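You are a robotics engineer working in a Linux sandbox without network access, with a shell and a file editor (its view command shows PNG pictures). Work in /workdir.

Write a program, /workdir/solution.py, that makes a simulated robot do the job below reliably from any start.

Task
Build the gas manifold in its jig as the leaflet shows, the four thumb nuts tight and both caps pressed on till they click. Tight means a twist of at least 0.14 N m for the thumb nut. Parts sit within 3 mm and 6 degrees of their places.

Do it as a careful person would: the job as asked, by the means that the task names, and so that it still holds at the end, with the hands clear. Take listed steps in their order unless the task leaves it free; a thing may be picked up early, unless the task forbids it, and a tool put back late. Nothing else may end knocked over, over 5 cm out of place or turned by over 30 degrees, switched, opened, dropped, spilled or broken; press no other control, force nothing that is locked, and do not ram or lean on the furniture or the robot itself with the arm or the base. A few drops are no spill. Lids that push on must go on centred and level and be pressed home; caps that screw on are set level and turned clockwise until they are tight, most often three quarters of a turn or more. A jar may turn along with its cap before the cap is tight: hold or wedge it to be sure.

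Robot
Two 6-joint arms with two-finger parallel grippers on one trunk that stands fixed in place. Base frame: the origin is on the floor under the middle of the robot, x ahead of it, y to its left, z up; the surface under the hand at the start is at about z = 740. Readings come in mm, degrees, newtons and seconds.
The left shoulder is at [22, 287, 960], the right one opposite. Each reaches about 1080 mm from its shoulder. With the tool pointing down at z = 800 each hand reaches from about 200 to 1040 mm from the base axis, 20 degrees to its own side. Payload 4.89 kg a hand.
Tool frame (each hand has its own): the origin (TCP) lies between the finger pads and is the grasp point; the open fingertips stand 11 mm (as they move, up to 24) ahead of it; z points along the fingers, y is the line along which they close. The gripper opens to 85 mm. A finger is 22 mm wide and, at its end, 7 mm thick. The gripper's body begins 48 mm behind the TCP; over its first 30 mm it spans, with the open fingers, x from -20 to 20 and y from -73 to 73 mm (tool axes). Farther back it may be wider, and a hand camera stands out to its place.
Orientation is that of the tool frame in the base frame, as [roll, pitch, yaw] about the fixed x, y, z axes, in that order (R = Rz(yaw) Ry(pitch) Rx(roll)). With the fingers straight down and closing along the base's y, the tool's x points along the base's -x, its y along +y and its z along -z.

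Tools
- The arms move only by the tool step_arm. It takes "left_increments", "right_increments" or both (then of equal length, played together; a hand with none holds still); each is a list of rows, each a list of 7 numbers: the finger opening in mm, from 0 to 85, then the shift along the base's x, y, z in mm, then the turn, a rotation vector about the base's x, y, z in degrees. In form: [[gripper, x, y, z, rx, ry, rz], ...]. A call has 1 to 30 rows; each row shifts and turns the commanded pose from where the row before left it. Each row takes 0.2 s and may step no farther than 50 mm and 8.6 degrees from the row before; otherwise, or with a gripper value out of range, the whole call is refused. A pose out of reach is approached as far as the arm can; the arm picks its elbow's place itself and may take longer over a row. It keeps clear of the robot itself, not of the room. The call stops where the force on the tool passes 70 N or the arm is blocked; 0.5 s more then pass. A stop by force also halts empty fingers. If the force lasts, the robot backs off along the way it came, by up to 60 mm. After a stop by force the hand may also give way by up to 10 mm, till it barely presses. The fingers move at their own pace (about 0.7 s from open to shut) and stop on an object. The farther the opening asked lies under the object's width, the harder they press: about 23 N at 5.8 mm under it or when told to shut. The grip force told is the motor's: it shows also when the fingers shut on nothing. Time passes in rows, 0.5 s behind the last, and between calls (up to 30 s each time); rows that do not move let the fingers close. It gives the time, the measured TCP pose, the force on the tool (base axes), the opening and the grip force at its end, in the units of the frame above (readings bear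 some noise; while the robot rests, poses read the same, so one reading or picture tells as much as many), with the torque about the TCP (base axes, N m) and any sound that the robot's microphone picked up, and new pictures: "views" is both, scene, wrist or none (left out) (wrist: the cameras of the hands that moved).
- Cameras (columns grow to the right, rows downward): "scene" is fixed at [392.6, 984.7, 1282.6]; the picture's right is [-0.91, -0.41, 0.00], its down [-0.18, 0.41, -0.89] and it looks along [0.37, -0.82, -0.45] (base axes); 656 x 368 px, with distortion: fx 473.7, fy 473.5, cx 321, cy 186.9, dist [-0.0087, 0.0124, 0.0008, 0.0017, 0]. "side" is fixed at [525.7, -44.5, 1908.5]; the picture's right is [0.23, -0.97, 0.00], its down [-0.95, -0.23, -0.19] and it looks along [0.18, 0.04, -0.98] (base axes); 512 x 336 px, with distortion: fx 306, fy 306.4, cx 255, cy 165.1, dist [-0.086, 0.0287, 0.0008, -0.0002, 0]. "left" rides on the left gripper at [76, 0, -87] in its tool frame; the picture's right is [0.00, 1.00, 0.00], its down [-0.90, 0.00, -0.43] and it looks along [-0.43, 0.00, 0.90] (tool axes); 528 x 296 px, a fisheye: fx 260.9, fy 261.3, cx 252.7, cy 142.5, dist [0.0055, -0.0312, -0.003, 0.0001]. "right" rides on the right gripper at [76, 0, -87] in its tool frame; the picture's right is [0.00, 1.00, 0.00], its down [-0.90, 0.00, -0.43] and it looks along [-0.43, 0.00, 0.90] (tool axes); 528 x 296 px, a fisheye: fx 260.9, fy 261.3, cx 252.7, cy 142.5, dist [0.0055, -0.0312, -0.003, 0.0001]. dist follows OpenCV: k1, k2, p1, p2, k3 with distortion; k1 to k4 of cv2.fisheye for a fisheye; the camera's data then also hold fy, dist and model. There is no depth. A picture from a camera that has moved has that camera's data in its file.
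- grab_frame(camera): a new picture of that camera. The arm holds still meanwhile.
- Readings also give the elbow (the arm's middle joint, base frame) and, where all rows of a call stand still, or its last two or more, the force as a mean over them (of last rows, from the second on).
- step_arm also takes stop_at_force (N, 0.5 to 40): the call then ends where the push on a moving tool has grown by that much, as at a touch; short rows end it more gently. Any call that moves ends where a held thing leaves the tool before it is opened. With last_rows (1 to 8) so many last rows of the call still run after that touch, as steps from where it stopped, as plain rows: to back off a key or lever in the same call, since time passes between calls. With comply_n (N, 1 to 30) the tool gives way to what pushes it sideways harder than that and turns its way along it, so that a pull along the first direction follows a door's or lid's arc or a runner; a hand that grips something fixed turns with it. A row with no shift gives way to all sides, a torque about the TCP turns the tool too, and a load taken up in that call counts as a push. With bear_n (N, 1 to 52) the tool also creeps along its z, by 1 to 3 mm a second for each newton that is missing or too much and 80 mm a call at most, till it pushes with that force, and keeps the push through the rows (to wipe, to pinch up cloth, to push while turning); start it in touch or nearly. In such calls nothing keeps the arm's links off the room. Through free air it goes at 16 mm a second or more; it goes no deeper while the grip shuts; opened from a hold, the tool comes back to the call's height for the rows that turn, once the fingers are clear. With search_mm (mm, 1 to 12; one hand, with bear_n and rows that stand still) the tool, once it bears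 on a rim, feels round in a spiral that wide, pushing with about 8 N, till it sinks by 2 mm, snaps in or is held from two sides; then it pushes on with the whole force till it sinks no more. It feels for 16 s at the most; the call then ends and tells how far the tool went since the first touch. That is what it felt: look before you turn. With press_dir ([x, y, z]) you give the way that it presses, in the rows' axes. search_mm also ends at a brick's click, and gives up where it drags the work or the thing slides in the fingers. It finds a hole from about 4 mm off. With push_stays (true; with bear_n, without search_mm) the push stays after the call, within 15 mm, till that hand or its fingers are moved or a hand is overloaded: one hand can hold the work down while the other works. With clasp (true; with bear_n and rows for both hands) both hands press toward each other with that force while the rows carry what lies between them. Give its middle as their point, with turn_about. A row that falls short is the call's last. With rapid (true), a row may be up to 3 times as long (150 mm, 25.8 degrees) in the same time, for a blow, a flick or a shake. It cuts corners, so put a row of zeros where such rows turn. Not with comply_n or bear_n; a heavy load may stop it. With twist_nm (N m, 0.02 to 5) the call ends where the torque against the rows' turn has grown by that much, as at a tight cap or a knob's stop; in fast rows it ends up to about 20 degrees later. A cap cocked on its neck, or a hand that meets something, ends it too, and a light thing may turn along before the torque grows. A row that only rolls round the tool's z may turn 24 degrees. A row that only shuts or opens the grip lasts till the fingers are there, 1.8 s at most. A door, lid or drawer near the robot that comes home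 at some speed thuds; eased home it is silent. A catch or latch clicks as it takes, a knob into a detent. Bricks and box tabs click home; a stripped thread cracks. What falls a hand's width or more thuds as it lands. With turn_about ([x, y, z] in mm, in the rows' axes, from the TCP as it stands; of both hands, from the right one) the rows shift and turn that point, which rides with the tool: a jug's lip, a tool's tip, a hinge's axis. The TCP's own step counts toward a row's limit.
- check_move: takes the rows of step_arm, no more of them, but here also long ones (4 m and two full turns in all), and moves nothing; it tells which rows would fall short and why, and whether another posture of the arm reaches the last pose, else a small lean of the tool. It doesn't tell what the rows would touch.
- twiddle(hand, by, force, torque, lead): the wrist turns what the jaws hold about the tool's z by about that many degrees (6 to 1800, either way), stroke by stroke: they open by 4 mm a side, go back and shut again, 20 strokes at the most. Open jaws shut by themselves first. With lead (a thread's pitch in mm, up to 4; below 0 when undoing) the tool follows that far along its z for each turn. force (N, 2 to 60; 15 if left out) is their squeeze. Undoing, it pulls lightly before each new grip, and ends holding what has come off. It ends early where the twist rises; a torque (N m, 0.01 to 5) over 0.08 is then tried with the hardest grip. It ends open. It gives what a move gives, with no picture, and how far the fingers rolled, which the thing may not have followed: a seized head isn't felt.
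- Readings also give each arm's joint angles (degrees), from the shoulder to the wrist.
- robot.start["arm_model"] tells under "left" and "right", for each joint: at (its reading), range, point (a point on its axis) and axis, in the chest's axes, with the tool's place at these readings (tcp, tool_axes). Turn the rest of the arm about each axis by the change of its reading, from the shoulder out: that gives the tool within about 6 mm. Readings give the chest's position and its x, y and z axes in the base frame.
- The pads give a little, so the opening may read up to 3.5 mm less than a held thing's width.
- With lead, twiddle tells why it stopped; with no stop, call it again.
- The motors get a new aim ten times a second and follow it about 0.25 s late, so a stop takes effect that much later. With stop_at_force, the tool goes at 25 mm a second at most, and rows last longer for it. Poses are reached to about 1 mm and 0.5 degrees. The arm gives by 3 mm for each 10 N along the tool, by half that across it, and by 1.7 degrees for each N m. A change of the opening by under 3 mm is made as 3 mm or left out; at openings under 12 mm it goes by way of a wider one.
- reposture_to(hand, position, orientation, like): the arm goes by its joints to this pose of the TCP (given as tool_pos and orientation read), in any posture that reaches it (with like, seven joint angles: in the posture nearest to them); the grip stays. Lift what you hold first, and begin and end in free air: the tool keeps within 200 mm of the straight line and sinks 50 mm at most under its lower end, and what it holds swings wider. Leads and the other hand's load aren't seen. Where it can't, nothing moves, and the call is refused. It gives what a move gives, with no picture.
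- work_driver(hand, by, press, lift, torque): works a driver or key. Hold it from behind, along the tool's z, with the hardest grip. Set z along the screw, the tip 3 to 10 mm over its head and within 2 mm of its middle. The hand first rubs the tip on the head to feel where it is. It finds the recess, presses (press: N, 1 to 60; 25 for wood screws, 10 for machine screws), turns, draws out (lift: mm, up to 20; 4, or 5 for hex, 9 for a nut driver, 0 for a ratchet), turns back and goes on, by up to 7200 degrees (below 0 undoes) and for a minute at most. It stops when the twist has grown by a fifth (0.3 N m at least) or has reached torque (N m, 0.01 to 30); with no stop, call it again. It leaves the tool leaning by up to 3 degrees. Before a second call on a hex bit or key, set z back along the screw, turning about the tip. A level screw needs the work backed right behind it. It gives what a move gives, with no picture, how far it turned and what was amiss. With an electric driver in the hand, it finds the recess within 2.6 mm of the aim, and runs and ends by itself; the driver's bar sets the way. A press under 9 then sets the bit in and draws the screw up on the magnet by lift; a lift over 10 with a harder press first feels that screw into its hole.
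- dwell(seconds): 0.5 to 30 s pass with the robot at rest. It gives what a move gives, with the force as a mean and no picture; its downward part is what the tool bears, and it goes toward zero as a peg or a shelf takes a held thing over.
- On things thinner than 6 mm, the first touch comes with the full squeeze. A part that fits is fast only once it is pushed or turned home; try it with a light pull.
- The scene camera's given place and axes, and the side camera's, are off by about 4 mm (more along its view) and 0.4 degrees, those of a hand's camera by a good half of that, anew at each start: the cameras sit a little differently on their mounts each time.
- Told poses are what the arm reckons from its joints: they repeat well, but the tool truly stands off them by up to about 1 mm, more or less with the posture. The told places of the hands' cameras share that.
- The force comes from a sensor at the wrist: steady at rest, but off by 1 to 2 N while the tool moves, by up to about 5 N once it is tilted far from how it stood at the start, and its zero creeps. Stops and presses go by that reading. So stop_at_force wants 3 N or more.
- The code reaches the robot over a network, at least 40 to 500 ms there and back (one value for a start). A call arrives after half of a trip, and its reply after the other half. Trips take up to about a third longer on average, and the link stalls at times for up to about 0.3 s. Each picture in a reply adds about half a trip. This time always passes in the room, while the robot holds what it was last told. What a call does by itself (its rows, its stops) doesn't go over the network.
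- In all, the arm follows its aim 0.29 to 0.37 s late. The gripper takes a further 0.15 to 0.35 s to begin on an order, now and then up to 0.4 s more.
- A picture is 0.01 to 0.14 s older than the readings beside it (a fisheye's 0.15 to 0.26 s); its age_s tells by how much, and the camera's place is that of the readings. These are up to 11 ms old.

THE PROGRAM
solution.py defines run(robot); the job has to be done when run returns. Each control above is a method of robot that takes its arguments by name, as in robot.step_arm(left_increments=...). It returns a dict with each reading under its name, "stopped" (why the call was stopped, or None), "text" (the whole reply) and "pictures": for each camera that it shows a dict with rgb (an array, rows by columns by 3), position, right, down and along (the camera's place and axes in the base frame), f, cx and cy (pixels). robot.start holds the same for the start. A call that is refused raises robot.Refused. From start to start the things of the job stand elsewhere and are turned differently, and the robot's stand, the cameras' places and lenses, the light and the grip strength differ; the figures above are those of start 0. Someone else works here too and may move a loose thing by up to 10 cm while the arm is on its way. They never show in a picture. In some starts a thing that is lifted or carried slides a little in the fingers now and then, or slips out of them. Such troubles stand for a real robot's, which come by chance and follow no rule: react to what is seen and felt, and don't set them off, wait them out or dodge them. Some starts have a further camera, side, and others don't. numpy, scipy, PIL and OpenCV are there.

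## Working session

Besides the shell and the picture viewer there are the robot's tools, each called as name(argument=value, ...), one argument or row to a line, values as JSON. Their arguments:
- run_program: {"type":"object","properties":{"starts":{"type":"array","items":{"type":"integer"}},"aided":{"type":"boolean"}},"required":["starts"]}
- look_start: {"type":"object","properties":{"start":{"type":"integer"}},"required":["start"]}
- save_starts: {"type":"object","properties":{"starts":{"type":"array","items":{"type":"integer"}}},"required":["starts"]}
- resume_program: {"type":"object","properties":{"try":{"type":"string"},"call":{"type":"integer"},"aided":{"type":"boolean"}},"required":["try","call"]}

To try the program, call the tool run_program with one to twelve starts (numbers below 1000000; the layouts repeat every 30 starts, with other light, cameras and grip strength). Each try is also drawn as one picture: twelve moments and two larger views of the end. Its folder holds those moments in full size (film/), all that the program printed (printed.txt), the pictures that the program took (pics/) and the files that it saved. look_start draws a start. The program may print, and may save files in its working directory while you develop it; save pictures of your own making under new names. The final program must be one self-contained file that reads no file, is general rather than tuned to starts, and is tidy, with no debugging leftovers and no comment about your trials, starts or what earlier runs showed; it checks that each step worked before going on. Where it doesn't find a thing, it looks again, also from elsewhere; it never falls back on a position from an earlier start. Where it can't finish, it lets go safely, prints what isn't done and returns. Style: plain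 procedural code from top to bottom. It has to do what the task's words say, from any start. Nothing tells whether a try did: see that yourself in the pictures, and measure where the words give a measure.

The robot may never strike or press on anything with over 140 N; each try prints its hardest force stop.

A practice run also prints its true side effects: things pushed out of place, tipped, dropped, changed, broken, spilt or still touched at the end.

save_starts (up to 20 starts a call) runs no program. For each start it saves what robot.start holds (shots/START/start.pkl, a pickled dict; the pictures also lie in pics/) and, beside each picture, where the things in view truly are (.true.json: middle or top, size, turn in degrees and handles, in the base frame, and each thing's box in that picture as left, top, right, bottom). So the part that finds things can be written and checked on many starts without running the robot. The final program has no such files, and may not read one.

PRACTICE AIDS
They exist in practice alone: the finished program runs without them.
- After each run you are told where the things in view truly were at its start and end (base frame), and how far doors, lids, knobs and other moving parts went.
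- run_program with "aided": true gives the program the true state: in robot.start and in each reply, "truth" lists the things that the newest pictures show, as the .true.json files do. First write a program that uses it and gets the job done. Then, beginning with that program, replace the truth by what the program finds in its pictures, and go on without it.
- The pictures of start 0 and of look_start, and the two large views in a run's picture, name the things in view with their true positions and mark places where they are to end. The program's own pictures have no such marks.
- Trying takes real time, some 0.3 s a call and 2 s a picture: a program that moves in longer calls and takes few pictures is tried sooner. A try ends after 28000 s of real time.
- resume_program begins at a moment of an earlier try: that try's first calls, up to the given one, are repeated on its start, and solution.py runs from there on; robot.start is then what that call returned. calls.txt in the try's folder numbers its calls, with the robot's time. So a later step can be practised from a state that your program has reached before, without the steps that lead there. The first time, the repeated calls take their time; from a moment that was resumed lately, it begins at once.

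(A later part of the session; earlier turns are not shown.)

```bash
cd /workdir; cat src/c_vision.py
```

```text
# ---------------------------------------------------------------- pictures

def project(view, points):
    q = (np.asarray(points, float) - view["pose"][:3, 3]) @ view["pose"][:3, :3]
    radius = np.hypot(q[..., 0], q[..., 1]) + 1e-9
    theta = np.arctan2(radius, q[..., 2])
    bent = theta * np.polyval(view["bend"], np.minimum(theta, 1.4) ** 2)
    return q[..., :2] * (bent / radius)[..., None] * view["focal"] + view["centre"]


def at_height(view, pixels, z):
    """The points at height z that these pixels show."""
    m = (np.asarray(pixels, float) - view["centre"]) / view["focal"]
    theta = bent = np.hypot(m[..., 0], m[..., 1]) + 1e-9
    for _ in range(5):
        theta = bent / np.polyval(view["bend"], np.minimum(theta, 1.4) ** 2)
    rays = np.concatenate([m * (np.sin(theta) / bent)[..., None], np.cos(theta)[..., None]], -1)
    rays = rays @ view["pose"][:3, :3].T
    eye = view["pose"][:3, 3]
    return eye + rays * ((z - eye[2]) / np.minimum(rays[..., 2], -0.05))[..., None]


def pixel_size(view, point):
    return distance(point, view["pose"][:3, 3]) / view["focal"][0]


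def sample(image, pixels):
    pixels = pixels.astype(np.float32).reshape(len(pixels), -1, 2)
    return cv2.remap(image.astype(np.float32, copy=False), pixels[..., 0], pixels[..., 1], cv2.INTER_LINEAR)


def grown(mask, pixels):
    return cv2.dilate(mask.astype(np.uint8), np.ones((2 * pixels + 1,) * 2, np.uint8)) > 0


def draw(body, pixels, size):
    """The silhouette of a body whose skin lies at these pixels."""
    mask = np.zeros(size, np.uint8)
    for piece in np.split(np.round(pixels * 8).astype(np.int32), body["skin_cuts"]):
        cv2.fillConvexPoly(mask, cv2.convexHull(piece), 1, cv2.LINE_8, 3)
    return mask > 0


def silhouette(view, body, where):
    return draw(body, project(view, apply(where, body["skin"])), view["lens"].shape)


def crop(image, corner, size):
    """A window of the image, with zeros where it reaches past the edge."""
    shift = np.float32([[1, 0, -corner[0]], [0, 1, -corner[1]]])
    return cv2.warpAffine(image, shift, (int(size[0]), int(size[1])), flags=cv2.INTER_NEAREST)


def aim_view(view):
    """Sets the camera's pose from the told one and the arm's calibration, and leaves out the fingers."""
    arm = view["arm"]
    view["pose"] = shifted(view["told"] @ arm["mount"], arm["offset"])
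    view["tool"] = shifted(view["told_tool"], arm["offset"])
    hand = silhouette(view, gripper(round(view["opening"]))["in_view"], view["tool"])
    view["usable"] = view["free"] = view["lens"] & ~grown(hand, 4)


def make_view(arm, picture):
    """A picture with its lightness, warmth and redness measured against the table top."""
    left, _, right = np.linalg.svd(np.array([picture[axis] for axis in ("right", "down", "along")]).T)
    rgb = cv2.GaussianBlur(picture["rgb"].astype(np.float32), (0, 0), 0.6)
    pixels = np.stack(np.meshgrid(np.arange(rgb.shape[1]), np.arange(rgb.shape[0])), -1)
    view = {"arm": arm, "told": pose(picture["position"], left @ right), "opening": arm["opening"],
            "told_tool": shifted(arm["tool"], -arm["offset"]), "bend": np.r_[picture["dist"][::-1], 1],
            "focal": np.array([picture["f"], picture["fy"]]), "centre": np.array([picture["cx"], picture["cy"]])}
    view["lens"] = np.pad(np.linalg.norm(pixels[2:-2, 2:-2] - view["centre"], axis=2) < 0.99 * picture["f"], 2)
    aim_view(view)
    r, g, b = cv2.split(np.log(rgb + 12))
    colours = np.dstack([(r + g + b) / 3, (r + g) / 2 - b, r - g])
    ground = at_height(view, pixels[::2, ::2], TABLE)
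    near = view["usable"][::2, ::2] & (np.abs(ground[..., 0] - 830) < 230) & (np.abs(ground[..., 1]) < 620)
    seen = colours[::2, ::2][near & (colours[::2, ::2, 0] > 4.3)]
    if arm["table"] is None:
        arm["table"] = np.percentile(seen, (50, 30, 50), axis=0).diagonal()
    for _ in range(4):
        alike = seen[np.abs(seen[:, 1] - arm["table"][1]) < 0.04]
        if len(alike) > 1500:
            arm["table"] = np.median(alike, 0)
    view["colours"] = (colours - arm["table"]).astype(np.float32)
    view["blue"] = view["colours"][..., 1] < -0.3
    view["bare"] = (np.abs(view["colours"]) < (0.5, 0.04, 0.04)).all(2)
    view["glare"] = rgb[..., 0] > 243
    return view


def painted(strength, least):
    """1 where a colour has over half the strength of the patch that it belongs to, else 0."""
    return ramp(strength / np.maximum(cv2.dilate(strength, np.ones((5, 5), np.uint8)), least), 0.35, 0.65)


def mark_parts(view):
    """Adds maps of where the picture shows parts, by their paint, and leaves out all but the table."""
    light, warm, red = cv2.split(view["colours"])
    pixels = np.stack(np.meshgrid(np.arange(light.shape[1]), np.arange(light.shape[0])), -1)
    view["usable"] &= heights_at(world["top"], at_height(view, pixels, TABLE))
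    view["usable"] &= ~grown(silhouette(view, LEAFLET, world["leaflet"]), 5)
    over, glare = warm.copy(), view["glare"]
    for body, where in ((JIG, world["jig"]), (TRAY, world["tray"])):
        plate = grown(silhouette(view, body, where), 2)
        white = warm[plate & view["usable"] & (np.abs(warm - 0.08) < 0.12)]
        over -= cv2.blur(plate.astype(np.float32), (3, 3)) * (np.median(white) if len(white) > 200 else 0.12)
        glare = glare & ~grown(plate, 2)
    dark = painted(np.minimum(-light, 1.6), 1.6) * (warm > -0.12)
    view["red"] = painted(1 - np.exp(-red), 0.35) * (warm < 1.6 * red)
    for outline in cv2.findContours((view["red"] > 0.9).astype(np.uint8), cv2.RETR_EXTERNAL, cv2.CHAIN_APPROX_SIMPLE)[0]:
        cv2.fillConvexPoly(view["red"], cv2.convexHull(outline), 1)
    view["green"] = painted(1 - np.exp(red), 0.35) * ramp(warm, -0.25, -0.1)
    view["yellow"] = painted(1 - np.exp(-warm), 0.6) * grown(warm > 0.6 - 0.8 * np.minimum(light + 0.3, 0), 3)
    view["brass"] = view["black"] = np.max([painted(np.minimum(over, 0.5), 0.13), dark, glare], 0)
    view["seeds"] = {"brass": (over > 0.12) & (np.abs(red) < 0.25) & (light > -0.9), "black": dark > 0.5}
    mask_things([view], [])


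def mask_things(views, things, paint=None):
    """Leaves out of the views what these things cover, as far as it could be taken for this paint."""
    for view in views:
        covered = np.zeros_like(view["usable"])
        for thing in things:
            its = PARTS[thing["kind"]]
            if paint in ("brass", "black", None, its["paint"]):
                covered |= silhouette(view, its["body"], thing["pose"])
        view["free"] = view["usable"] & ~grown(covered, 3)
        view["known"] = (view["free"] & ~view["blue"]).astype(np.float32)


def find_edges(view, body, where, reach, paint):
    """Looks across the body's edges in the picture: of a part only the outline, of a fixture all."""
    eye = view["pose"][:3, 3]
    points, outward = visible_edges(body, apply(inverse(where), eye), paint is not None)
    points, outward = apply(where, points), outward @ where[:3, :3].T
    pixels = project(view, points)
    keep = sample(view["free"], pixels)[:, 0] > 0.99 if len(points) else np.zeros(0, bool)
    if paint:
        back = inverse(world["jig"])
        keep[keep] = ~hidden(JIG_BLOCKS, apply(back, points[keep]), apply(back, eye))
    if keep.sum() < 4:
        return None
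    points, outward, pixels = points[keep], outward[keep], pixels[keep]
    jacobian = np.stack([project(view, points + 0.1 * axis) - pixels for axis in np.eye(3)], 2) * 10
    along = unit(np.einsum("nij,nj->ni", jacobian, np.cross(outward, unit(eye - points))))
    across = np.c_[-along[:, 1], along[:, 0]]
    across *= np.sign(np.einsum("ni,nij,nj->n", across, jacobian, outward))[:, None]
    reach = max(1.5, reach / pixel_size(view, points.mean(0)))
    steps = np.arange(-np.ceil(reach) - 1, np.ceil(reach) + 1.1, 0.5)
    lines = pixels[:, None] + steps[:, None] * across[:, None]
    profile = sum(sample(view["colours"], lines + k * along[:, None]) for k in (-1, 0, 1)) / 3
    slope = np.linalg.norm((profile[:, 2:] - profile[:, :-2]) * (1, 2.5, 1.5), axis=2)
    middle, steps, lines = slope[:, 1:-1], steps[2:-2], lines[:, 2:-2]
    score = np.minimum(middle, 0.2 + 0.1 * middle) * ((middle >= slope[:, 2:]) & (middle > slope[:, :-2]))
    trust = ramp(middle, 0.03, 0.12)
    if paint:
        inner, outer = lines - 1.2 * across[:, None], lines + 3 * across[:, None]
        trust *= ramp(sample(view[paint], inner) - sample(view[paint], outer), 0.2, 0.7)
        trust *= sample(view["free"], outer)
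    score *= trust * np.exp(-0.8 * (steps / reach) ** 2)
    row, best = np.arange(len(points)), score.argmax(1)
    a, b, c = (slope[row, best + k] for k in range(3))
    offsets = steps[best] + np.clip(0.25 * (a - c) / np.minimum(a - 2 * b + c, -1e-6), -0.3, 0.3)
    return points, np.einsum("ni,nij->nj", across, jacobian), offsets, trust[row, best] * (score[row, best] > 0), reach


def fit(body, where, views, spread, reaches, paint=None, axes=np.eye(3), calibrate=False):
    """Moves the body's pose till its edges lie on the pictures'. spread: how far it may be off, per axis.

    The arm's own error lets each view slide a little against the last one.
    With calibrate, the camera's place on the hand is fitted too.
    """
    arm, wrists = views[-1]["arm"], [apply(view["tool"], -WRIST * UP) for view in views]
    slack = [min(0.03 + 0.003 * distance(wrist, wrists[-1]), 0.7) if view["arm"] is arm else 1.2
             for view, wrist in zip(views, wrists)]
    spread = np.r_[spread, np.repeat((3, 0.4) if calibrate else (0, 0), 3), np.repeat(slack, 3)] + 1e-4
    total = np.zeros(len(spread))
    for reach in reaches:
        centre, rows = apply(where, body["middle"]), []
        for i, view in enumerate(views):
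            found = find_edges(view, body, where, reach, paint)
            if found:
                points, gain, offsets, trust, pixels = found
                eye, camera = view["pose"][:3, 3], view["pose"][:3, :3]
                slide = np.zeros((len(points), 3 * len(views)))
                slide[:, 3 * i:3 * i + 3] = gain
                rows.append(np.c_[gain @ axes, np.radians(np.cross(points - centre, gain) @ axes), -gain @ camera,
                                  np.radians(np.cross(gain, points - eye) @ camera), slide,
                                  offsets, trust, np.full(len(points), pixels)])
        if not rows:
            break
        rows = np.vstack(rows)
        matrix, (offsets, trust, pixels) = rows[:, :-3], rows[:, -3:].T
        step = np.zeros(len(spread))
        for scale in (1, 0.6, 0.4, 0.3, 0.3):
            weighted = matrix.T * trust / (1 + ((offsets - matrix @ step) / (scale * pixels)) ** 2)
            step = np.linalg.solve(weighted @ matrix + np.diag(spread ** -2), weighted @ offsets - total / spread ** 2)
        total[:12] += step[:12]
        where = shifted(turned_about(where, axes @ step[3:6], centre), axes @ step[:3])
        if calibrate:
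            arm["mount"] = arm["mount"] @ pose(step[6:9], turn(step[9:12]))
            for view in views:
                aim_view(view)
    return where


def cover(kind, where, view, play):
    """Lays a part's silhouette on the picture's marks, up to play mm off its place.

    Gives the shared, the joint and the visible area as shares of the silhouette, and the level shift.
    """
    body, centre = PARTS[kind]["body"], apply(where, PARTS[kind]["body"]["middle"])
    pixels, scale = project(view, apply(where, body["skin"])), pixel_size(view, centre)
    ring, play = int(7 / scale) + 2, int(round(play / scale))
    corner = np.floor(pixels.min(0)).astype(int) - ring
    size = np.minimum(np.ceil(pixels.max(0)).astype(int) + ring - corner, 900)
    inside = draw(body, pixels - corner, size[::-1]).astype(np.float32)
    known, marks = (crop(view[name], corner - play, size + 2 * play) for name in ("known", PARTS[kind]["paint"]))
    marks *= known
    gain = cv2.matchTemplate(2 * marks - known, inside, cv2.TM_CCORR)
    gain -= 0.01 * np.hypot(*(np.indices(gain.shape) - play))
    row, column = np.unravel_index(gain.argmax(), gain.shape)
    known, marks = (image[row:row + size[1], column:column + size[0]] for image in (known, marks))
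    areas = np.array([(marks * inside).sum(), (known * inside + marks * (grown(inside, ring) - inside)).sum(),
                      (known * inside).sum()]) / (inside.sum() + 1)
    return areas, at_height(view, project(view, centre) + (column - play, row - play), centre[2]) - centre


def overlap(kind, where, views):
    """How well a part in this pose and the pictures cover each other, from 0 to 1, and how much of it shows."""
    both, either, shown = sum(cover(kind, where, view, 1.5)[0] for view in views)
    return both / (either + 0.05), shown


# ---------------------------------------------------------------- the table seen from above

MAP_CORNER, MAP_SIZE = np.array([400, -850]), (950, 1700)


def heights_at(heights, points):
    cells = np.clip(np.round(points[..., :2] - MAP_CORNER), 0, np.subtract(MAP_SIZE, 1)).astype(int)
    return heights[cells[..., 0], cells[..., 1]]


def add_heights(heights, body, where):
    """Raises a map of 1 mm cells to the body's top, widened by a little."""
    for planes, skin in zip(body["planes"], np.split(apply(where, body["skin"]), body["skin_cuts"])):
        low = np.clip(np.floor(skin.min(0)[:2] - MAP_CORNER) - 1, 0, MAP_SIZE).astype(int)
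        high = np.clip(np.ceil(skin.max(0)[:2] - MAP_CORNER) + 2, 0, MAP_SIZE).astype(int)
        window = np.s_[low[0]:high[0], low[1]:high[1]]
        normals = planes[:, :3] @ where[:3, :3].T
        offsets = planes[:, 3] + normals @ where[:3, 3] + 0.7 * np.hypot(normals[:, 0], normals[:, 1])
        rise = np.where(np.abs(normals[:, 2]) < 1e-4, 1e-4, normals[:, 2])
        z = (offsets - (np.moveaxis(np.mgrid[window], 0, -1) + MAP_CORNER) @ normals[:, :2].T) / rise
        top, bottom = z[..., rise > 0].min(2), z[..., rise < 0].max(2)
        heights[window] = np.maximum(heights[window], np.where(top >= bottom, np.minimum(top, skin[:, 2].max()), 0))


def fixtures():
    return [(body, world[name]) for name, body in (("jig", JIG), ("leaflet", LEAFLET), ("tray", TRAY)) if name in world]


def obstacles(without=None):
    """Height maps of all that is in the way: as it is, widened by a little, and widened by more."""
    close = world["fixed"].copy()
    for thing in world["things"]:
        if thing is not without:
            add_heights(close, PARTS[thing["kind"]]["body"], thing["pose"])
    return [cv2.dilate(close, np.ones((size, size), np.uint8)) for size in (1, 5, 15)]


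def plan_view(views, marks, z):
    """The mean of the views' marks on a 3 mm grid at height z."""
    cells = np.moveaxis(np.mgrid[:MAP_SIZE[0]:3, :MAP_SIZE[1]:3], 0, -1) + MAP_CORNER
    points = np.dstack([cells, np.full(cells.shape[:2], z)])
    hits = looks = 0
    for view, marked in zip(views, marks):
        pixels = project(view, points)
        steep = angle(points - view["pose"][:3, 3], -UP) < 62
        hits = hits + steep * sample(marked * view["free"], pixels)
        looks = looks + steep * sample(view["free"], pixels)
    return (hits / np.maximum(looks, 1)).astype(np.float32)


def match_plan(plan, body, yaws):
    """Where the body's footprint lies in a plan view, and how well it matches."""
    best = -1, None
    for yaw in yaws:
        footprint = draw(body, apply(yawed(yaw), body["skin"])[:, 1::-1] / 3 + 120, (240, 240))
        rows, columns = np.nonzero(grown(footprint, 6))
        window = np.s_[rows.min():rows.max() + 1, columns.min():columns.max() + 1]
        ring = grown(footprint, 6) & ~footprint
        template = (footprint / footprint.sum() - ring / ring.sum())[window].astype(np.float32)
        scores = cv2.matchTemplate(plan, template, cv2.TM_CCORR)
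        cell = np.unravel_index(scores.argmax(), scores.shape) - np.array([rows.min(), columns.min()]) + 120
        if scores.max() > best[0]:
            best = scores.max(), yawed(yaw, (*(MAP_CORNER + 3 * cell), TABLE))
    return best


def find_fixture(name, body, footprint, views, plan):
    score, where = match_plan(plan, footprint, range(-40, 41, 2))
    if score > 0.3:
        world[name] = fit(body, where, views, (8, 8, 0, 0, 0, 4), (8, 6, 4, 3))
    return score > 0.3


def find_jig(views):
    return find_fixture("jig", JIG, JIG_BLOCKS, views, plan_view(views, [v["blue"] for v in views], TABLE + 19))


def calibrate(views):
    """Fits each camera's place on its hand, and shifts each arm's readings so that both agree on the jig."""
    start = world["jig"]
    for arm in world["arms"]:
        own = [view for view in views if view["arm"] is arm]
        seen = fit(JIG_BLOCKS, start, own, (4, 4, 3, 0.1, 0.1, 1), (10, 7, 5, 3, 2), "blue", calibrate=True)
        seen = fit(JIG, seen, own, (4, 4, 3, 0.1, 0.1, 1), (1.5, 1.2, 0.8, 0.8), calibrate=True)
        if arm is world["arms"][0]:
            world["jig"] = pose((*seen[:2, 3], TABLE), turn(turn_vector(seen[:3, :3]) * UP))
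        arm["offset"] = world["jig"][:3, 3] - seen[:3, 3]
        arm["tool"] = shifted(arm["tool"], arm["offset"])
        for view in own:
            aim_view(view)


def map_table(views):
    """Finds the table top, and on it the leaflet's stand and the tray."""
    bare = plan_view(views, [view["bare"] for view in views], TABLE)
    top = np.zeros(MAP_SIZE, np.uint8)
    cv2.fillConvexPoly(top, cv2.convexHull(cv2.findNonZero((~grown(bare < 0.6, 5)).astype(np.uint8))) * 3, 1)
    world["top"] = grown(top, 6)
    bright = plan_view(views, [ramp(view["colours"][..., 0], -0.05, 0.15) for view in views], TABLE + TRAY_TOP)
    for name, body, plan in (("leaflet", LEAFLET, bare < 0.15), ("tray", TRAY, bright), (None, None, None)):
        world["fixed"] = np.full(MAP_SIZE, TABLE, np.float32)
        for known, where in fixtures():
            add_heights(world["fixed"], known, where)
        vacant = (world["top"] & ~grown(world["fixed"] > TABLE, 6))[::3, ::3]
        if name and not find_fixture(name, body, body, views, (plan * vacant).astype(np.float32)):
            return False
    return True


# ---------------------------------------------------------------- finding parts

def lowest(kind, rotation):
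    return (PARTS[kind]["body"]["skin"] @ rotation[2]).min()


def nearest_rest(kind, where):
    """The way of lying that this pose is closest to, and by what rotation vector it gets there."""
    its = PARTS[kind]
    options = [(way, where[:3, :3] @ own[:3, :3] @ way["down"]) for way in its["rests"] for own in its["turns"]]
    way, down = min(options, key=lambda option: option[1][2])
    return way, swing(down, -UP)


def tidied(kind, where):
    """The same pose, with a round part turned about its axis till its y is level, and a seal face up."""
    if PARTS[kind]["symmetry"] > 90:
        return where
    if kind == "seal" and where[2, 2] < 0:
        where = where @ pose(4 * UP, turn(180 * X))
    z = where[:3, 2]
    y = unit(np.cross(UP, z)) if abs(z[2]) < 0.9999 else unit(np.cross(z, X))
    return pose(where[:3, 3], np.c_[np.cross(y, z), y, z])


def supports(kind, point, radius=16):
    """Heights of the surfaces that a part near this point may lie on."""
    around = heights_at(world["fixed"], point[:2] + radius * np.mgrid[-1:1:31j, -1:1:31j].reshape(2, -1).T)
    levels, counts = np.unique(np.round(around - TABLE), return_counts=True)
    levels = set(levels[counts > 0.05 * len(around)]) or {0}
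    if kind == "seal" and TRAY_TOP in levels:
        levels.add(PEG_SHOULDER)
    if abs(apply(inverse(world["jig"]), point)[0]) < 60 and PLATE_TOP in levels:
        levels.add(VALVE_TOP)
    return TABLE + np.array(sorted(levels))


def refine(kind, where, views, reaches=(4, 2.5, 1.5)):
    """Fits a part's pose: lying on a level surface, or leaning if the pictures clearly say so."""
    body, paint = PARTS[kind]["body"], PARTS[kind]["paint"]
    where = tidied(kind, where)
    free = tidied(kind, fit(body, where, views, (6, 6, 3, 8, 8, 20), reaches + (1,), paint))
    way, righting = nearest_rest(kind, free)
    lying = turned_about(free, righting, apply(free, body["middle"]))
    bottom = lying[2, 3] + lowest(kind, lying[:3, :3])
    level = min(supports(kind, lying[:3, 3]), key=lambda z: abs(z - bottom))
    lying = fit(body, shifted(lying, (level - bottom) * UP), views, (4, 4, 0.3, 0, 0, 10), (3, 1.5, 1), paint)
    scores = [overlap(kind, option, views)[0] - 0.015 * way["rank"] for option in (lying, free)]
    middle = apply(lying, body["middle"])
    propped = len(supports(kind, middle, body["radius"])) > 1 or any(
        np.linalg.norm(apply(thing["pose"], PARTS[thing["kind"]]["body"]["points"]) - middle, axis=1).min()
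        < body["radius"] + 3 for thing in world["things"])
    scores[1] -= 0.03 + 0.02 * pixel_size(views[-1], middle) if propped else 0.2
    return (scores[0], tidied(kind, lying)) if scores[0] > scores[1] else (scores[1], free)


def best_views(views, point, count=3):
    """The nearest views by one arm that show this point, the newest last."""
    def cost(view):
        around = project(view, point + 12 * np.r_[np.eye(3), -np.eye(3)])
        return pixel_size(view, point) / (sample(view["usable"], around).mean() ** 2 + 1e-6)
    costs = [cost(view) for view in views]
    arm = views[np.argmin(costs)]["arm"]
    order = [i for i in np.argsort(costs) if views[i]["arm"] is arm and costs[i] <= 2.5 * min(costs)]
    return [views[i] for i in sorted(order[:count])]


def guesses_at(kind, point, view, views, tumbled):
    """The likeliest poses of a part about this point, for each way that it may lie."""
    its, guesses = PARTS[kind], []
    downs = [way["down"] for way in its["rests"]]
    if tumbled:
        downs = [d for d in unit(np.mgrid[-1:2, -1:2, -1:2].reshape(3, -1).T)
                 if d.any() and (its["symmetry"] > 90 or d[1] == 0 <= d[0])]
    for down in downs:
        options = []
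        for yaw in range(0, its["symmetry"] if abs(down[2]) > 0.99 else 360, 15):
            rotation = turn(yaw * UP) @ turn(swing(down, -UP))
            middle = rotation @ its["body"]["middle"]
            for z in supports(kind, point) - lowest(kind, rotation):
                where = pose(at_height(view, project(view, point), z + middle[2]) - middle, rotation)
                (both, either, _), shift = cover(kind, where, view, 0.5 * its["body"]["radius"])
                options.append((both / (either + 0.05), shifted(where, shift)))
        options.sort(key=lambda option: -option[0])
        guesses += [(overlap(kind, where, views)[0], kind, where) for _, where in options[:4]]
    return guesses


def best_fit(guesses, views, reaches):
    score, where, kind = max(((*refine(kind, where, views, reaches), kind) for _, kind, where in guesses),
                             key=lambda result: result[0])
    shown = max(overlap(kind, where, [view])[1] for view in views)
    return {"score": score, "shown": shown, "kind": kind, "pose": where, "seat": None,
            "found_with": world["last_view"]}


def identify(kinds, point, view, views):
    """The part and pose that best explain the marks that this view shows round the point."""
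    views, guesses = best_views(views, point), []
    for tumbled in (False, True):
        guesses += [guess for kind in kinds for guess in guesses_at(kind, point, view, views, tumbled)]
        guesses.sort(key=lambda guess: -guess[0])
        thing = best_fit([guess for guess in guesses[:6] if guess[0] >= guesses[0][0] - 0.15], views, (5, 3, 1.5))
        if not 0.4 < thing["score"] < 0.65:
            break
    return thing


def identify_pipe(views):
    """The pipe is the one long dark line; its fittings tell which way round it lies."""
    its = PARTS["pipe"]
    plan = plan_view(views, [view["seeds"]["black"] for view in views], TABLE + 15)
    tube = shape([rod(1, (0, 0), -188, 188, 8)], spacing=50.0)
    _, line = match_plan(plan, tube, range(0, 180, 2))
    guesses = []
    for way in its["rests"]:
        for yaw in (0, 180):
            rotation = line[:3, :3] @ turn(yaw * UP) @ turn(swing(way["down"], -UP))
            origin = (line[:3, 3] - rotation @ (0, -8, 15)) * (1, 1, 0) + (TABLE - lowest("pipe", rotation)) * UP
            guesses.append((0, "pipe", pose(origin, rotation)))
    return best_fit(guesses, best_views(views, line[:3, 3], 5), (20, 12, 6, 3, 2))


def blobs(view, paint):
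    """Middles of the patches of this paint that no known thing explains, each with how far off it is."""
    marks = (view[paint] > 0.5) & view["free"]
    seeds = view["seeds"].get(paint, marks) & marks
    count, labels, stats, middles = cv2.connectedComponentsWithStats(marks.astype(np.uint8))
    strong = np.bincount(labels[seeds], minlength=count)
    cut = np.bincount(labels[grown(~view["free"], 1)], minlength=count) > 0
    for i in np.flatnonzero(strong > 5):
        point = at_height(view, middles[i], TABLE + 12)
        scale = pixel_size(view, point)
        if strong[i] * scale ** 2 > (70 if paint == "brass" else 40) and scale < 2.1:
            yield scale * (1 + cut[i]), point


def surplus(kind):
    """How many more parts of this kind are known than the job needs."""
    return sum(thing["kind"] == kind for thing in world["things"]) - sum(seat["kind"] == kind for seat in world["seats"])


def find_things(views):
    """Adds the parts that these views show and that are not known yet."""
    things = world["things"]
    if surplus("pipe") < 0 and len(views) > 3:
        mask_things(views, things)
        things += [thing for thing in [identify_pipe(views)] if thing["score"] > 0.5]
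    for paint in ("red", "green", "yellow", "brass"):
        kinds = [kind for kind, its in PARTS.items() if its["paint"] == paint]
        mask_things(views, things, paint)
        tried = []
        for _, point, view in sorted([(*blob, view) for view in views for blob in blobs(view, paint)],
                                     key=lambda patch: patch[0]):
            if sum(distance(point, other) < 15 for other in tried) > 1 or \
                    not any(distance(point, other) < 4 for _, other in blobs(view, paint)):
                continue
            tried.append(point)
            thing = identify(kinds, point, view, views)
            if thing["score"] > (0.55 if surplus(thing["kind"]) < 0 else 0.72) and thing["shown"] > 0.45:
                things.append(thing)
                mask_things(views, things, paint)
```

```bash
cd /workdir; cat src/d_arms.py src/e_plan.py
```

```text
# ---------------------------------------------------------------- moving the arms

ARM_ROOT, ARM_LENGTH, ARM_SIDE, WRIST_LINK, WRIST = np.array([60, 420, 0]), 817.2, 134.0, 100.0, 242.0
DOWN = np.diag([-1.0, 1.0, -1.0])
WRIST_BALL = 60 * unit(np.array([(0, 0, -1), (1, 0, -1), (-1, 0, -1), (0, 1, -1), (0, -1, -1), (1, 0, 0)], float))
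WIDE_OPEN, GAP = 70, 9


def posture(arm, tools):
    """For tool poses: the reach to spare, the last joint's angle, the wrist's joints and the arm's heading."""
    mirror = np.array([1, arm["side"], 1])
    root = world["chest"] + ARM_ROOT * mirror
    x, z = tools[..., :3, 0] * mirror, tools[..., :3, 2] * mirror
    wrist = (tools[..., :3, 3] - root) * mirror - WRIST * z
    heading = np.arctan2(wrist[..., 1], wrist[..., 0]) + np.arcsin(ARM_SIDE / np.hypot(wrist[..., 0], wrist[..., 1]))
    ahead = np.stack([np.cos(heading), np.sin(heading), 0 * heading], -1)
    aside = np.cross(UP, ahead)
    link = unit(np.cross(z, aside))
    joint = wrist - WRIST_LINK * link
    spare = ARM_LENGTH - np.hypot((joint * ahead).sum(-1), joint[..., 2])
    roll = np.degrees(np.arctan2((np.cross(link, x) * z).sum(-1), -(link * x).sum(-1)))
    return spare, arm["side"] * roll, np.stack([wrist, joint, joint + 127 * aside], -2) * mirror + root, ahead * mirror


def attitude(tool):
    """A tool pose as x, y, z, tilt about x, tilt about y and yaw: a form that can be interpolated."""
    tilt = swing(-UP, tool[:3, 2])
    level = turn(-tilt) @ tool[:3, :3]
    return np.r_[tool[:3, 3], tilt[:2], np.degrees(np.arctan2(-level[0, 1], level[1, 1]))]


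def tools_at(attitudes):
    tilts = Rotation.from_rotvec(attitudes[:, 3:] * (1, 1, 0), degrees=True)
    yaws = Rotation.from_rotvec(attitudes[:, 3:] * UP, degrees=True)
    tools = np.tile(np.eye(4), (len(attitudes), 1, 1))
    tools[:, :3, :3], tools[:, :3, 3] = (tilts * yaws).as_matrix() @ DOWN, attitudes[:, :3]
    return tools


def hand_at(position, yaw=0, pitch=0):
    return pose(position, turn(yaw * UP) @ turn(-pitch * Y) @ DOWN)


def intrusion(heights, tools, points):
    """How deep points of the tool frame lie under a height map at the most, for each tool pose."""
    placed = points @ np.swapaxes(tools[:, :3, :3], 1, 2) + tools[:, None, :3, 3]
    return (heights_at(heights, placed) - placed[..., 2]).max(1)


def wrist_intrusion(heights, arm, tools):
    placed = posture(arm, tools)[2][:, :, None] + WRIST_BALL
    return (heights_at(heights, placed) - placed[..., 2]).max((1, 2))


def read(reply):
    """Takes over a reply's readings, in the frame that both arms agree on."""
    for arm in world["arms"]:
        name = arm["name"]
        rotation = Rotation.from_euler("xyz", reply[name + "_orientation"], degrees=True).as_matrix()
        arm["tool"] = pose(np.array(reply[name + "_tool_pos"]) + arm["offset"], rotation)
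        arm["opening"] = float(np.clip(reply[name + "_opening"], 0, 85))
        if arm["load"]:
            arm["load"]["pose"] = arm["tool"] @ arm["hold"]
    return reply


def step(arm, shifts, **options):
    """Plays rows of shifts and turns, and notices when the hand has lost its load."""
    rows = [[float(arm["grip"]), *map(float, shift)] for shift in shifts]
    reply = read(world["robot"].step_arm(**{arm["name"] + "_increments": rows}, **options))
    if arm["load"] and (arm["opening"] < arm["width"] / 2 or "held t" in (reply["stopped"] or "")):
        thing, arm["load"] = arm["load"], None
        forget(thing)
        raise RuntimeError(f"the {thing['kind']} slipped out of the fingers")
    return reply


def set_grip(arm, opening):
    arm["grip"] = opening
    step(arm, np.zeros((1, 6)))


def follow(arm, route, stride=45.0):
    """Goes through these attitudes, starting and ending gently."""
    legs = np.diff(route, axis=0)
    efforts = np.maximum(np.linalg.norm(legs[:, :3], axis=1) / stride,
                         (np.linalg.norm(legs[:, 3:5], axis=1) + np.abs(legs[:, 5])) / 8)
    marks = np.r_[0, np.cumsum(efforts + 1e-6)]
    stages = np.linspace(0, marks[-1], int(marks[-1] // 27) + 2)
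    for start, end in zip(stages, stages[1:]):
        count = int(np.ceil(end - start + 0.9)) + (end - start > 1)
        speeds = np.minimum(np.minimum(np.arange(count) + 1, count - np.arange(count)), 3)
        at = start + (end - start) * np.r_[0, np.cumsum(speeds), speeds.sum()] / speeds.sum()
        tools = tools_at(np.stack([np.interp(at, marks, column) for column in route.T], 1))
        turns = turn_vector(tools[1:, :3, :3] @ np.swapaxes(tools[:-1, :3, :3], 1, 2))
        stopped = step(arm, np.c_[np.diff(tools[:, :3, 3], axis=0), turns])["stopped"]
        if stopped:
            raise RuntimeError(f"the {arm['name']} arm {stopped}")


def ends(arm, goal):
    """The attitudes of the tool and of the goal, with the yaw between them that the last joint can make."""
    start, end = attitude(arm["tool"]), attitude(goal)
    rolled = posture(arm, goal)[1] - posture(arm, arm["tool"])[1]
    end[5] += 360 * round((rolled - (end[5] - start[5])) / 360)
    return np.array([start, end])


def move(arm, goal, stride=20.0):
    follow(arm, ends(arm, goal), stride)


def settle(arm, goal):
    """Corrects the pose till the readings agree with the goal."""
    for _ in range(4):
        if distance(arm["tool"][:2, 3], goal[:2, 3]) < 0.3 and abs(arm["tool"][2, 3] - goal[2, 3]) < 1.5 and \
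                np.linalg.norm(turn_vector(goal[:3, :3] @ arm["tool"][:3, :3].T)) < 0.5:
            return
        move(arm, goal)


def within_reach(arm, route):
    spare, _, _, ahead = posture(arm, tools_at(route))
    return route - np.c_[ahead, 0 * ahead] * np.maximum(4 - spare, 0)[:, None] * 1.1


def travel(arm, goal, margin=8.0):
    """Takes the hand over all that is in the way to the goal, or to where it is clear above the goal."""
    wide = obstacles(arm["load"])[2]
    openings = {round(arm["opening"])} if arm["load"] else {round(arm["opening"]), round(arm["grip"])}
    points = [gripper(opening)[piece] for opening in openings for piece in ("tips", "bulk")]
    points = np.vstack(points + ([apply(arm["hold"], PARTS[arm["load"]["kind"]]["body"]["points"])]
                                 if arm["load"] else []))
    start, end = within_reach(arm, ends(arm, goal))
    span, turning = distance(start[:2], end[:2]), distance(start[3:], end[3:])
    share = np.linspace(0, 1, int(span / 10 + turning / 3) + 2)[:, None]
    above = margin + ((18 if arm["load"] else 45) - margin) * ramp(span + turning, 40, 120)
    routes = []
    for shift, twist in ((share, share), (ramp(share, 0, 0.5), ramp(share, 0.5, 1)),
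                         (ramp(share, 0.5, 1), ramp(share, 0, 0.5))):
        route = within_reach(arm, start + (end - start) * np.c_[shift, shift, shift, twist, twist, twist])
        tools = tools_at(route)
        floor = route[:, 2] + np.maximum(intrusion(wide, tools, points), wrist_intrusion(wide, arm, tools))
        heights = ndimage.maximum_filter1d(floor, 5, mode="nearest") + above
        heights = (heights - 0.6 * (span + turning) * np.abs(share - share.T)).max(1)
        route[:, 2] = np.maximum(route[:, 2], heights)
        routes.append((route[:, 2].max() + 25 * (shift is not share), within_reach(arm, route), floor[-1]))
    _, route, floor = min(routes, key=lambda option: option[0])
    stride = 32.0 if arm["load"] else 45.0
    if route[0, 2] > start[2] + 2:
        grip, arm["grip"] = arm["grip"], arm["grip"] if arm["load"] else min(arm["grip"], arm["opening"])
        move(arm, tools_at(route[:1])[0], 20.0)
        arm["grip"] = grip
    end[2] = max(end[2], floor + margin)
    route[0] = ends(arm, goal)[0]
    follow(arm, route, stride)
    if route[-1, 2] > end[2] + 2:
        move(arm, tools_at(within_reach(arm, end[None]))[0], stride)


def feel(arm, shift, force=4.0, stride=1.5):
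    """Shifts the tool slowly, and tells whether it met something on the way."""
    count = int(np.ceil(np.linalg.norm(shift) / stride))
    for done in range(0, count, 30):
        if step(arm, [np.r_[shift / count, 0, 0, 0]] * min(30, count - done), stop_at_force=force)["stopped"]:
            return True
    return False


def descend(arm, goal, above, beyond, force=4.0):
    """Lines up a little above the goal and feels down to it. Gives the height that is left."""
    way = unit(UP - goal[:3, 1] * goal[2, 1])

    def left():
        return (arm["tool"][2, 3] - goal[2, 3]) / way[2]

    move(arm, shifted(goal, max(left(), above) * way))
    if left() > above + 1 and feel(arm, (above - left()) * way, 8.0, 4.0):
        return left()
    settle(arm, shifted(goal, above * way))
    feel(arm, -(left() + beyond) * way, force)
    return left()


def press(arm, force, search):
    """Presses down, feeling round for the way in. Tells whether something snapped home."""
    reply = step(arm, np.zeros((3, 6)), bear_n=force, search_mm=search, press_dir=[0, 0, -1])
    return any(sound in str(reply.get("heard")) for sound in ("snap", "click"))


def park(arm):
    place = world["chest"] + (520, 520 * arm["side"], 40)
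    if distance(arm["tool"][:3, 3], place) > 20:
        arm["grip"] = arm["grip"] if arm["load"] else 85
        travel(arm, hand_at(place))


def use(arm):
    """Gets the other arm out of this one's way."""
    for other in world["arms"]:
        if other is not arm:
            park(other)
    return arm


# ---------------------------------------------------------------- choosing grips

def hand_poses(arm, its, where, maps, drop=0.0):
    """The cost of each of a part's grips in each of its turns, for the part in this pose."""
    tools = where @ its["turns"][:, None] @ its["tools"]
    spare, roll, _, _ = posture(arm, tools)
    tilt, slope = angle(tools[..., :3, 2], -UP), np.degrees(np.arcsin(np.minimum(np.abs(tools[..., 2, 1]), 1)))
    costs = (tilt / 35) ** 2 + (slope / 10) ** 2 + 1.5 * ramp(-spare, -40, -10) + 0.4 * (roll / 120) ** 2
    costs[(spare < 9) | (np.abs(roll) > 166) | (tilt > 72) | (slope > 32)] = np.inf
    close, near, wide = maps
    for width in set(its["widths"]):
        index = np.isfinite(costs) & (its["widths"] == width)
        if index.any():
            shut, opened = gripper(round(width)), gripper(round(width + GAP * (width > 0)))
            tips = np.vstack([shut["tips"], opened["tips"]])
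            depth, brush = (intrusion(heights, tools[index], tips) for heights in (close, near))
            bulk = np.maximum(intrusion(near, tools[index], opened["bulk"]), wrist_intrusion(wide, arm, tools[index]))
            clear = (depth < drop - 0.5) & (bulk < drop - 3)
            costs[index] += np.where(clear, 0.15 * np.maximum(depth + 1, 0) + 1.5 * (brush > depth + 1) * (brush > 0)
                                     + ramp(bulk, -12, -3), np.inf)
    return costs


def seat_pose(seat, jig):
    """Where the seat's part goes. What sits on a valve follows that valve's place in its pocket."""
    under = [other["shift"] for other in world["seats"]
             if other["kind"] == "valve" != seat["kind"] != "pipe" and other["place"][1] == seat["place"][1]]
    return jig @ pose(seat["place"] + sum(under, np.zeros(3)))


def transfer(arm, thing, picks, places, where):
    """The best way for this arm to take the thing and bring it to a pose, given the costs at both ends."""
    its = PARTS[thing["kind"]]
    totals = its["costs"] + picks.min(0) + places.min(0)
    index = totals.argmin()
    start = thing["pose"] @ its["turns"][picks[:, index].argmin()]
    return {"cost": totals[index], "arm": arm, "thing": thing, "grip": its["grips"][index], "start": start,
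            "pick": start @ its["tools"][index], "turn": its["turns"][places[:, index].argmin()], "goal": where}


def pick_costs(arm, thing, maps):
    """Costs of the grips on the thing as it lies; those near to how the hand stands now come cheaper."""
    its = PARTS[thing["kind"]]
    tools = thing["pose"] @ its["turns"][:, None] @ its["tools"]
    away = np.linalg.norm(tools[..., :2, 3] - arm["tool"][:2, 3], axis=-1) + \
        angle(tools[..., :3, 0], arm["tool"][:3, 0]) + angle(tools[..., :3, 2], arm["tool"][:3, 2])
    missed = [2.0 * (np.abs(tools - tool)[..., :3, :] < (0.2, 0.2, 0.2, 6)).all((-1, -2)) for tool in world["missed"]]
    return hand_poses(arm, its, thing["pose"], maps) + ramp(away, 0, 60) + sum(missed)


def cheapest(plans):
    return min([plan for plan in plans if np.isfinite(plan["cost"])], key=lambda plan: plan["cost"], default=None)


def lying_at(kind, way, yaw, spot, lean=(0, 0, 0)):
    """The pose of a part that touches the table, with its middle over the spot."""
    rotation = turn(yaw * UP) @ turn(swing(way["down"], -UP)) @ turn(lean)
    middle = rotation @ PARTS[kind]["body"]["middle"]
    return pose((*(spot - middle[:2]), TABLE - lowest(kind, rotation)), rotation)


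def plan_relay(thing, seat, picks, maps):
    """The best way to put a thing down on a free spot, from where it can go on to its seat more easily."""
    kind, its = thing["kind"], PARTS[thing["kind"]]
    now, righting = nearest_rest(kind, thing["pose"])
    rank = now["rank"] + (np.linalg.norm(righting) > 15)
    goal, here = seat_pose(seat, world["jig"]), thing["pose"][:2, 3]
    seating = [hand_poses(arm, its, goal, maps, its["drop"]).min(0) + its["costs"] for arm in world["arms"]]
    taken = grown(maps[2] > TABLE, 10) | grown(~world["top"], 45)
    spots = np.mgrid[650:1030:22, -400:600:40].reshape(2, -1).T
    middle = goal[:2, 3] if kind == "pipe" or rank else world["chest"][:2] + (690, 0)
    spots = spots[np.argsort(np.linalg.norm(spots - middle, axis=1) + 0.5 * np.linalg.norm(spots - here, axis=1))]
    plans, tried = [], []
    for spot in spots[~heights_at(taken, spots)]:
        poses = [(way, yaw, lying_at(kind, way, yaw, spot)) for way in its["rests"] if way["rank"] < max(rank, 1)
                 for yaw in range(0, 360 if way["down"][2] > -0.99 else its["symmetry"], 30)]
        poses = [option for option in poses if not heights_at(taken, apply(option[2], its["body"]["skin"])).any()]
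        if not poses or any(distance(spot, other) < 60 for other in tried):
            continue
        tried.append(spot)
        for way, yaw, lying in poses:
            onward = min((hand_poses(arm, its, lying, maps).min(0) + costs).min()
                         for arm, costs in zip(world["arms"], seating))
            if rank:
                onward = min(onward, 12 + 10 * way["rank"])
            for lean in way["leans"] if np.isfinite(onward) else ():
                release = lying_at(kind, way, yaw, spot, lean)
                for arm, costs in picks:
                    plan = transfer(arm, thing, costs, hand_poses(arm, its, release, maps, 2.0), release)
                    plans.append(dict(plan, cost=plan["cost"] + onward + np.linalg.norm(lean) / 10, lying=lying))
        if len(tried) >= (2 if cheapest(plans) else 10):
            break
    return cheapest(plans)


def plan_for(seat):
    """The best next move towards filling the seat: straight there if possible, else by way of the table."""
    its, goal, options = PARTS[seat["kind"]], seat_pose(seat, world["jig"]), []
    for thing in loose(seat["kind"]):
        maps = obstacles(thing)
        picks = [(arm, pick_costs(arm, thing, maps)) for arm in world["arms"]]
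        picks = [(arm, costs) for arm, costs in picks if np.isfinite(costs).any()]
        direct = cheapest([transfer(arm, thing, costs, hand_poses(arm, its, goal, maps, its["drop"]), goal)
                           for arm, costs in picks])
        if picks:
            rank = not on_jig(thing), not just_seen(thing), direct["cost"] if direct else np.inf
            options.append((rank, thing, picks, maps, direct))
    easy = [option for option in options if option[0][2] < 9]
    for _, thing, picks, maps, direct in sorted(options, key=lambda option: option[0]):
        if direct and direct["cost"] < 9:
            return direct
        if on_jig(thing) or not easy:
            relay = plan_relay(thing, seat, picks, maps)
            plan = cheapest([plan for plan in (direct, relay and dict(relay, cost=relay["cost"] + 3)) if plan])
            if plan:
                return plan
    return None


def plan_tool(its, where, without=None, drop=0.0):
    """The arm and the tool pose for working on something that stays where it is."""
    maps, plans = obstacles(without), []
    for arm in world["arms"]:
        tools = where @ its["turns"][:, None] @ its["tools"]
        away = np.linalg.norm(tools[..., :2, 3] - arm["tool"][:2, 3], axis=-1) + \
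            angle(tools[..., :3, 0], arm["tool"][:3, 0])
        costs = hand_poses(arm, its, where, maps, drop) + its["costs"] + ramp(away, 0, 300)
        plans.append({"cost": costs.min(), "arm": arm, "tool": tools.reshape(-1, 4, 4)[costs.argmin()]})
    plan = cheapest(plans)
    if not plan:
        raise RuntimeError("no arm can get there")
    return use(plan["arm"]), plan["tool"]
```

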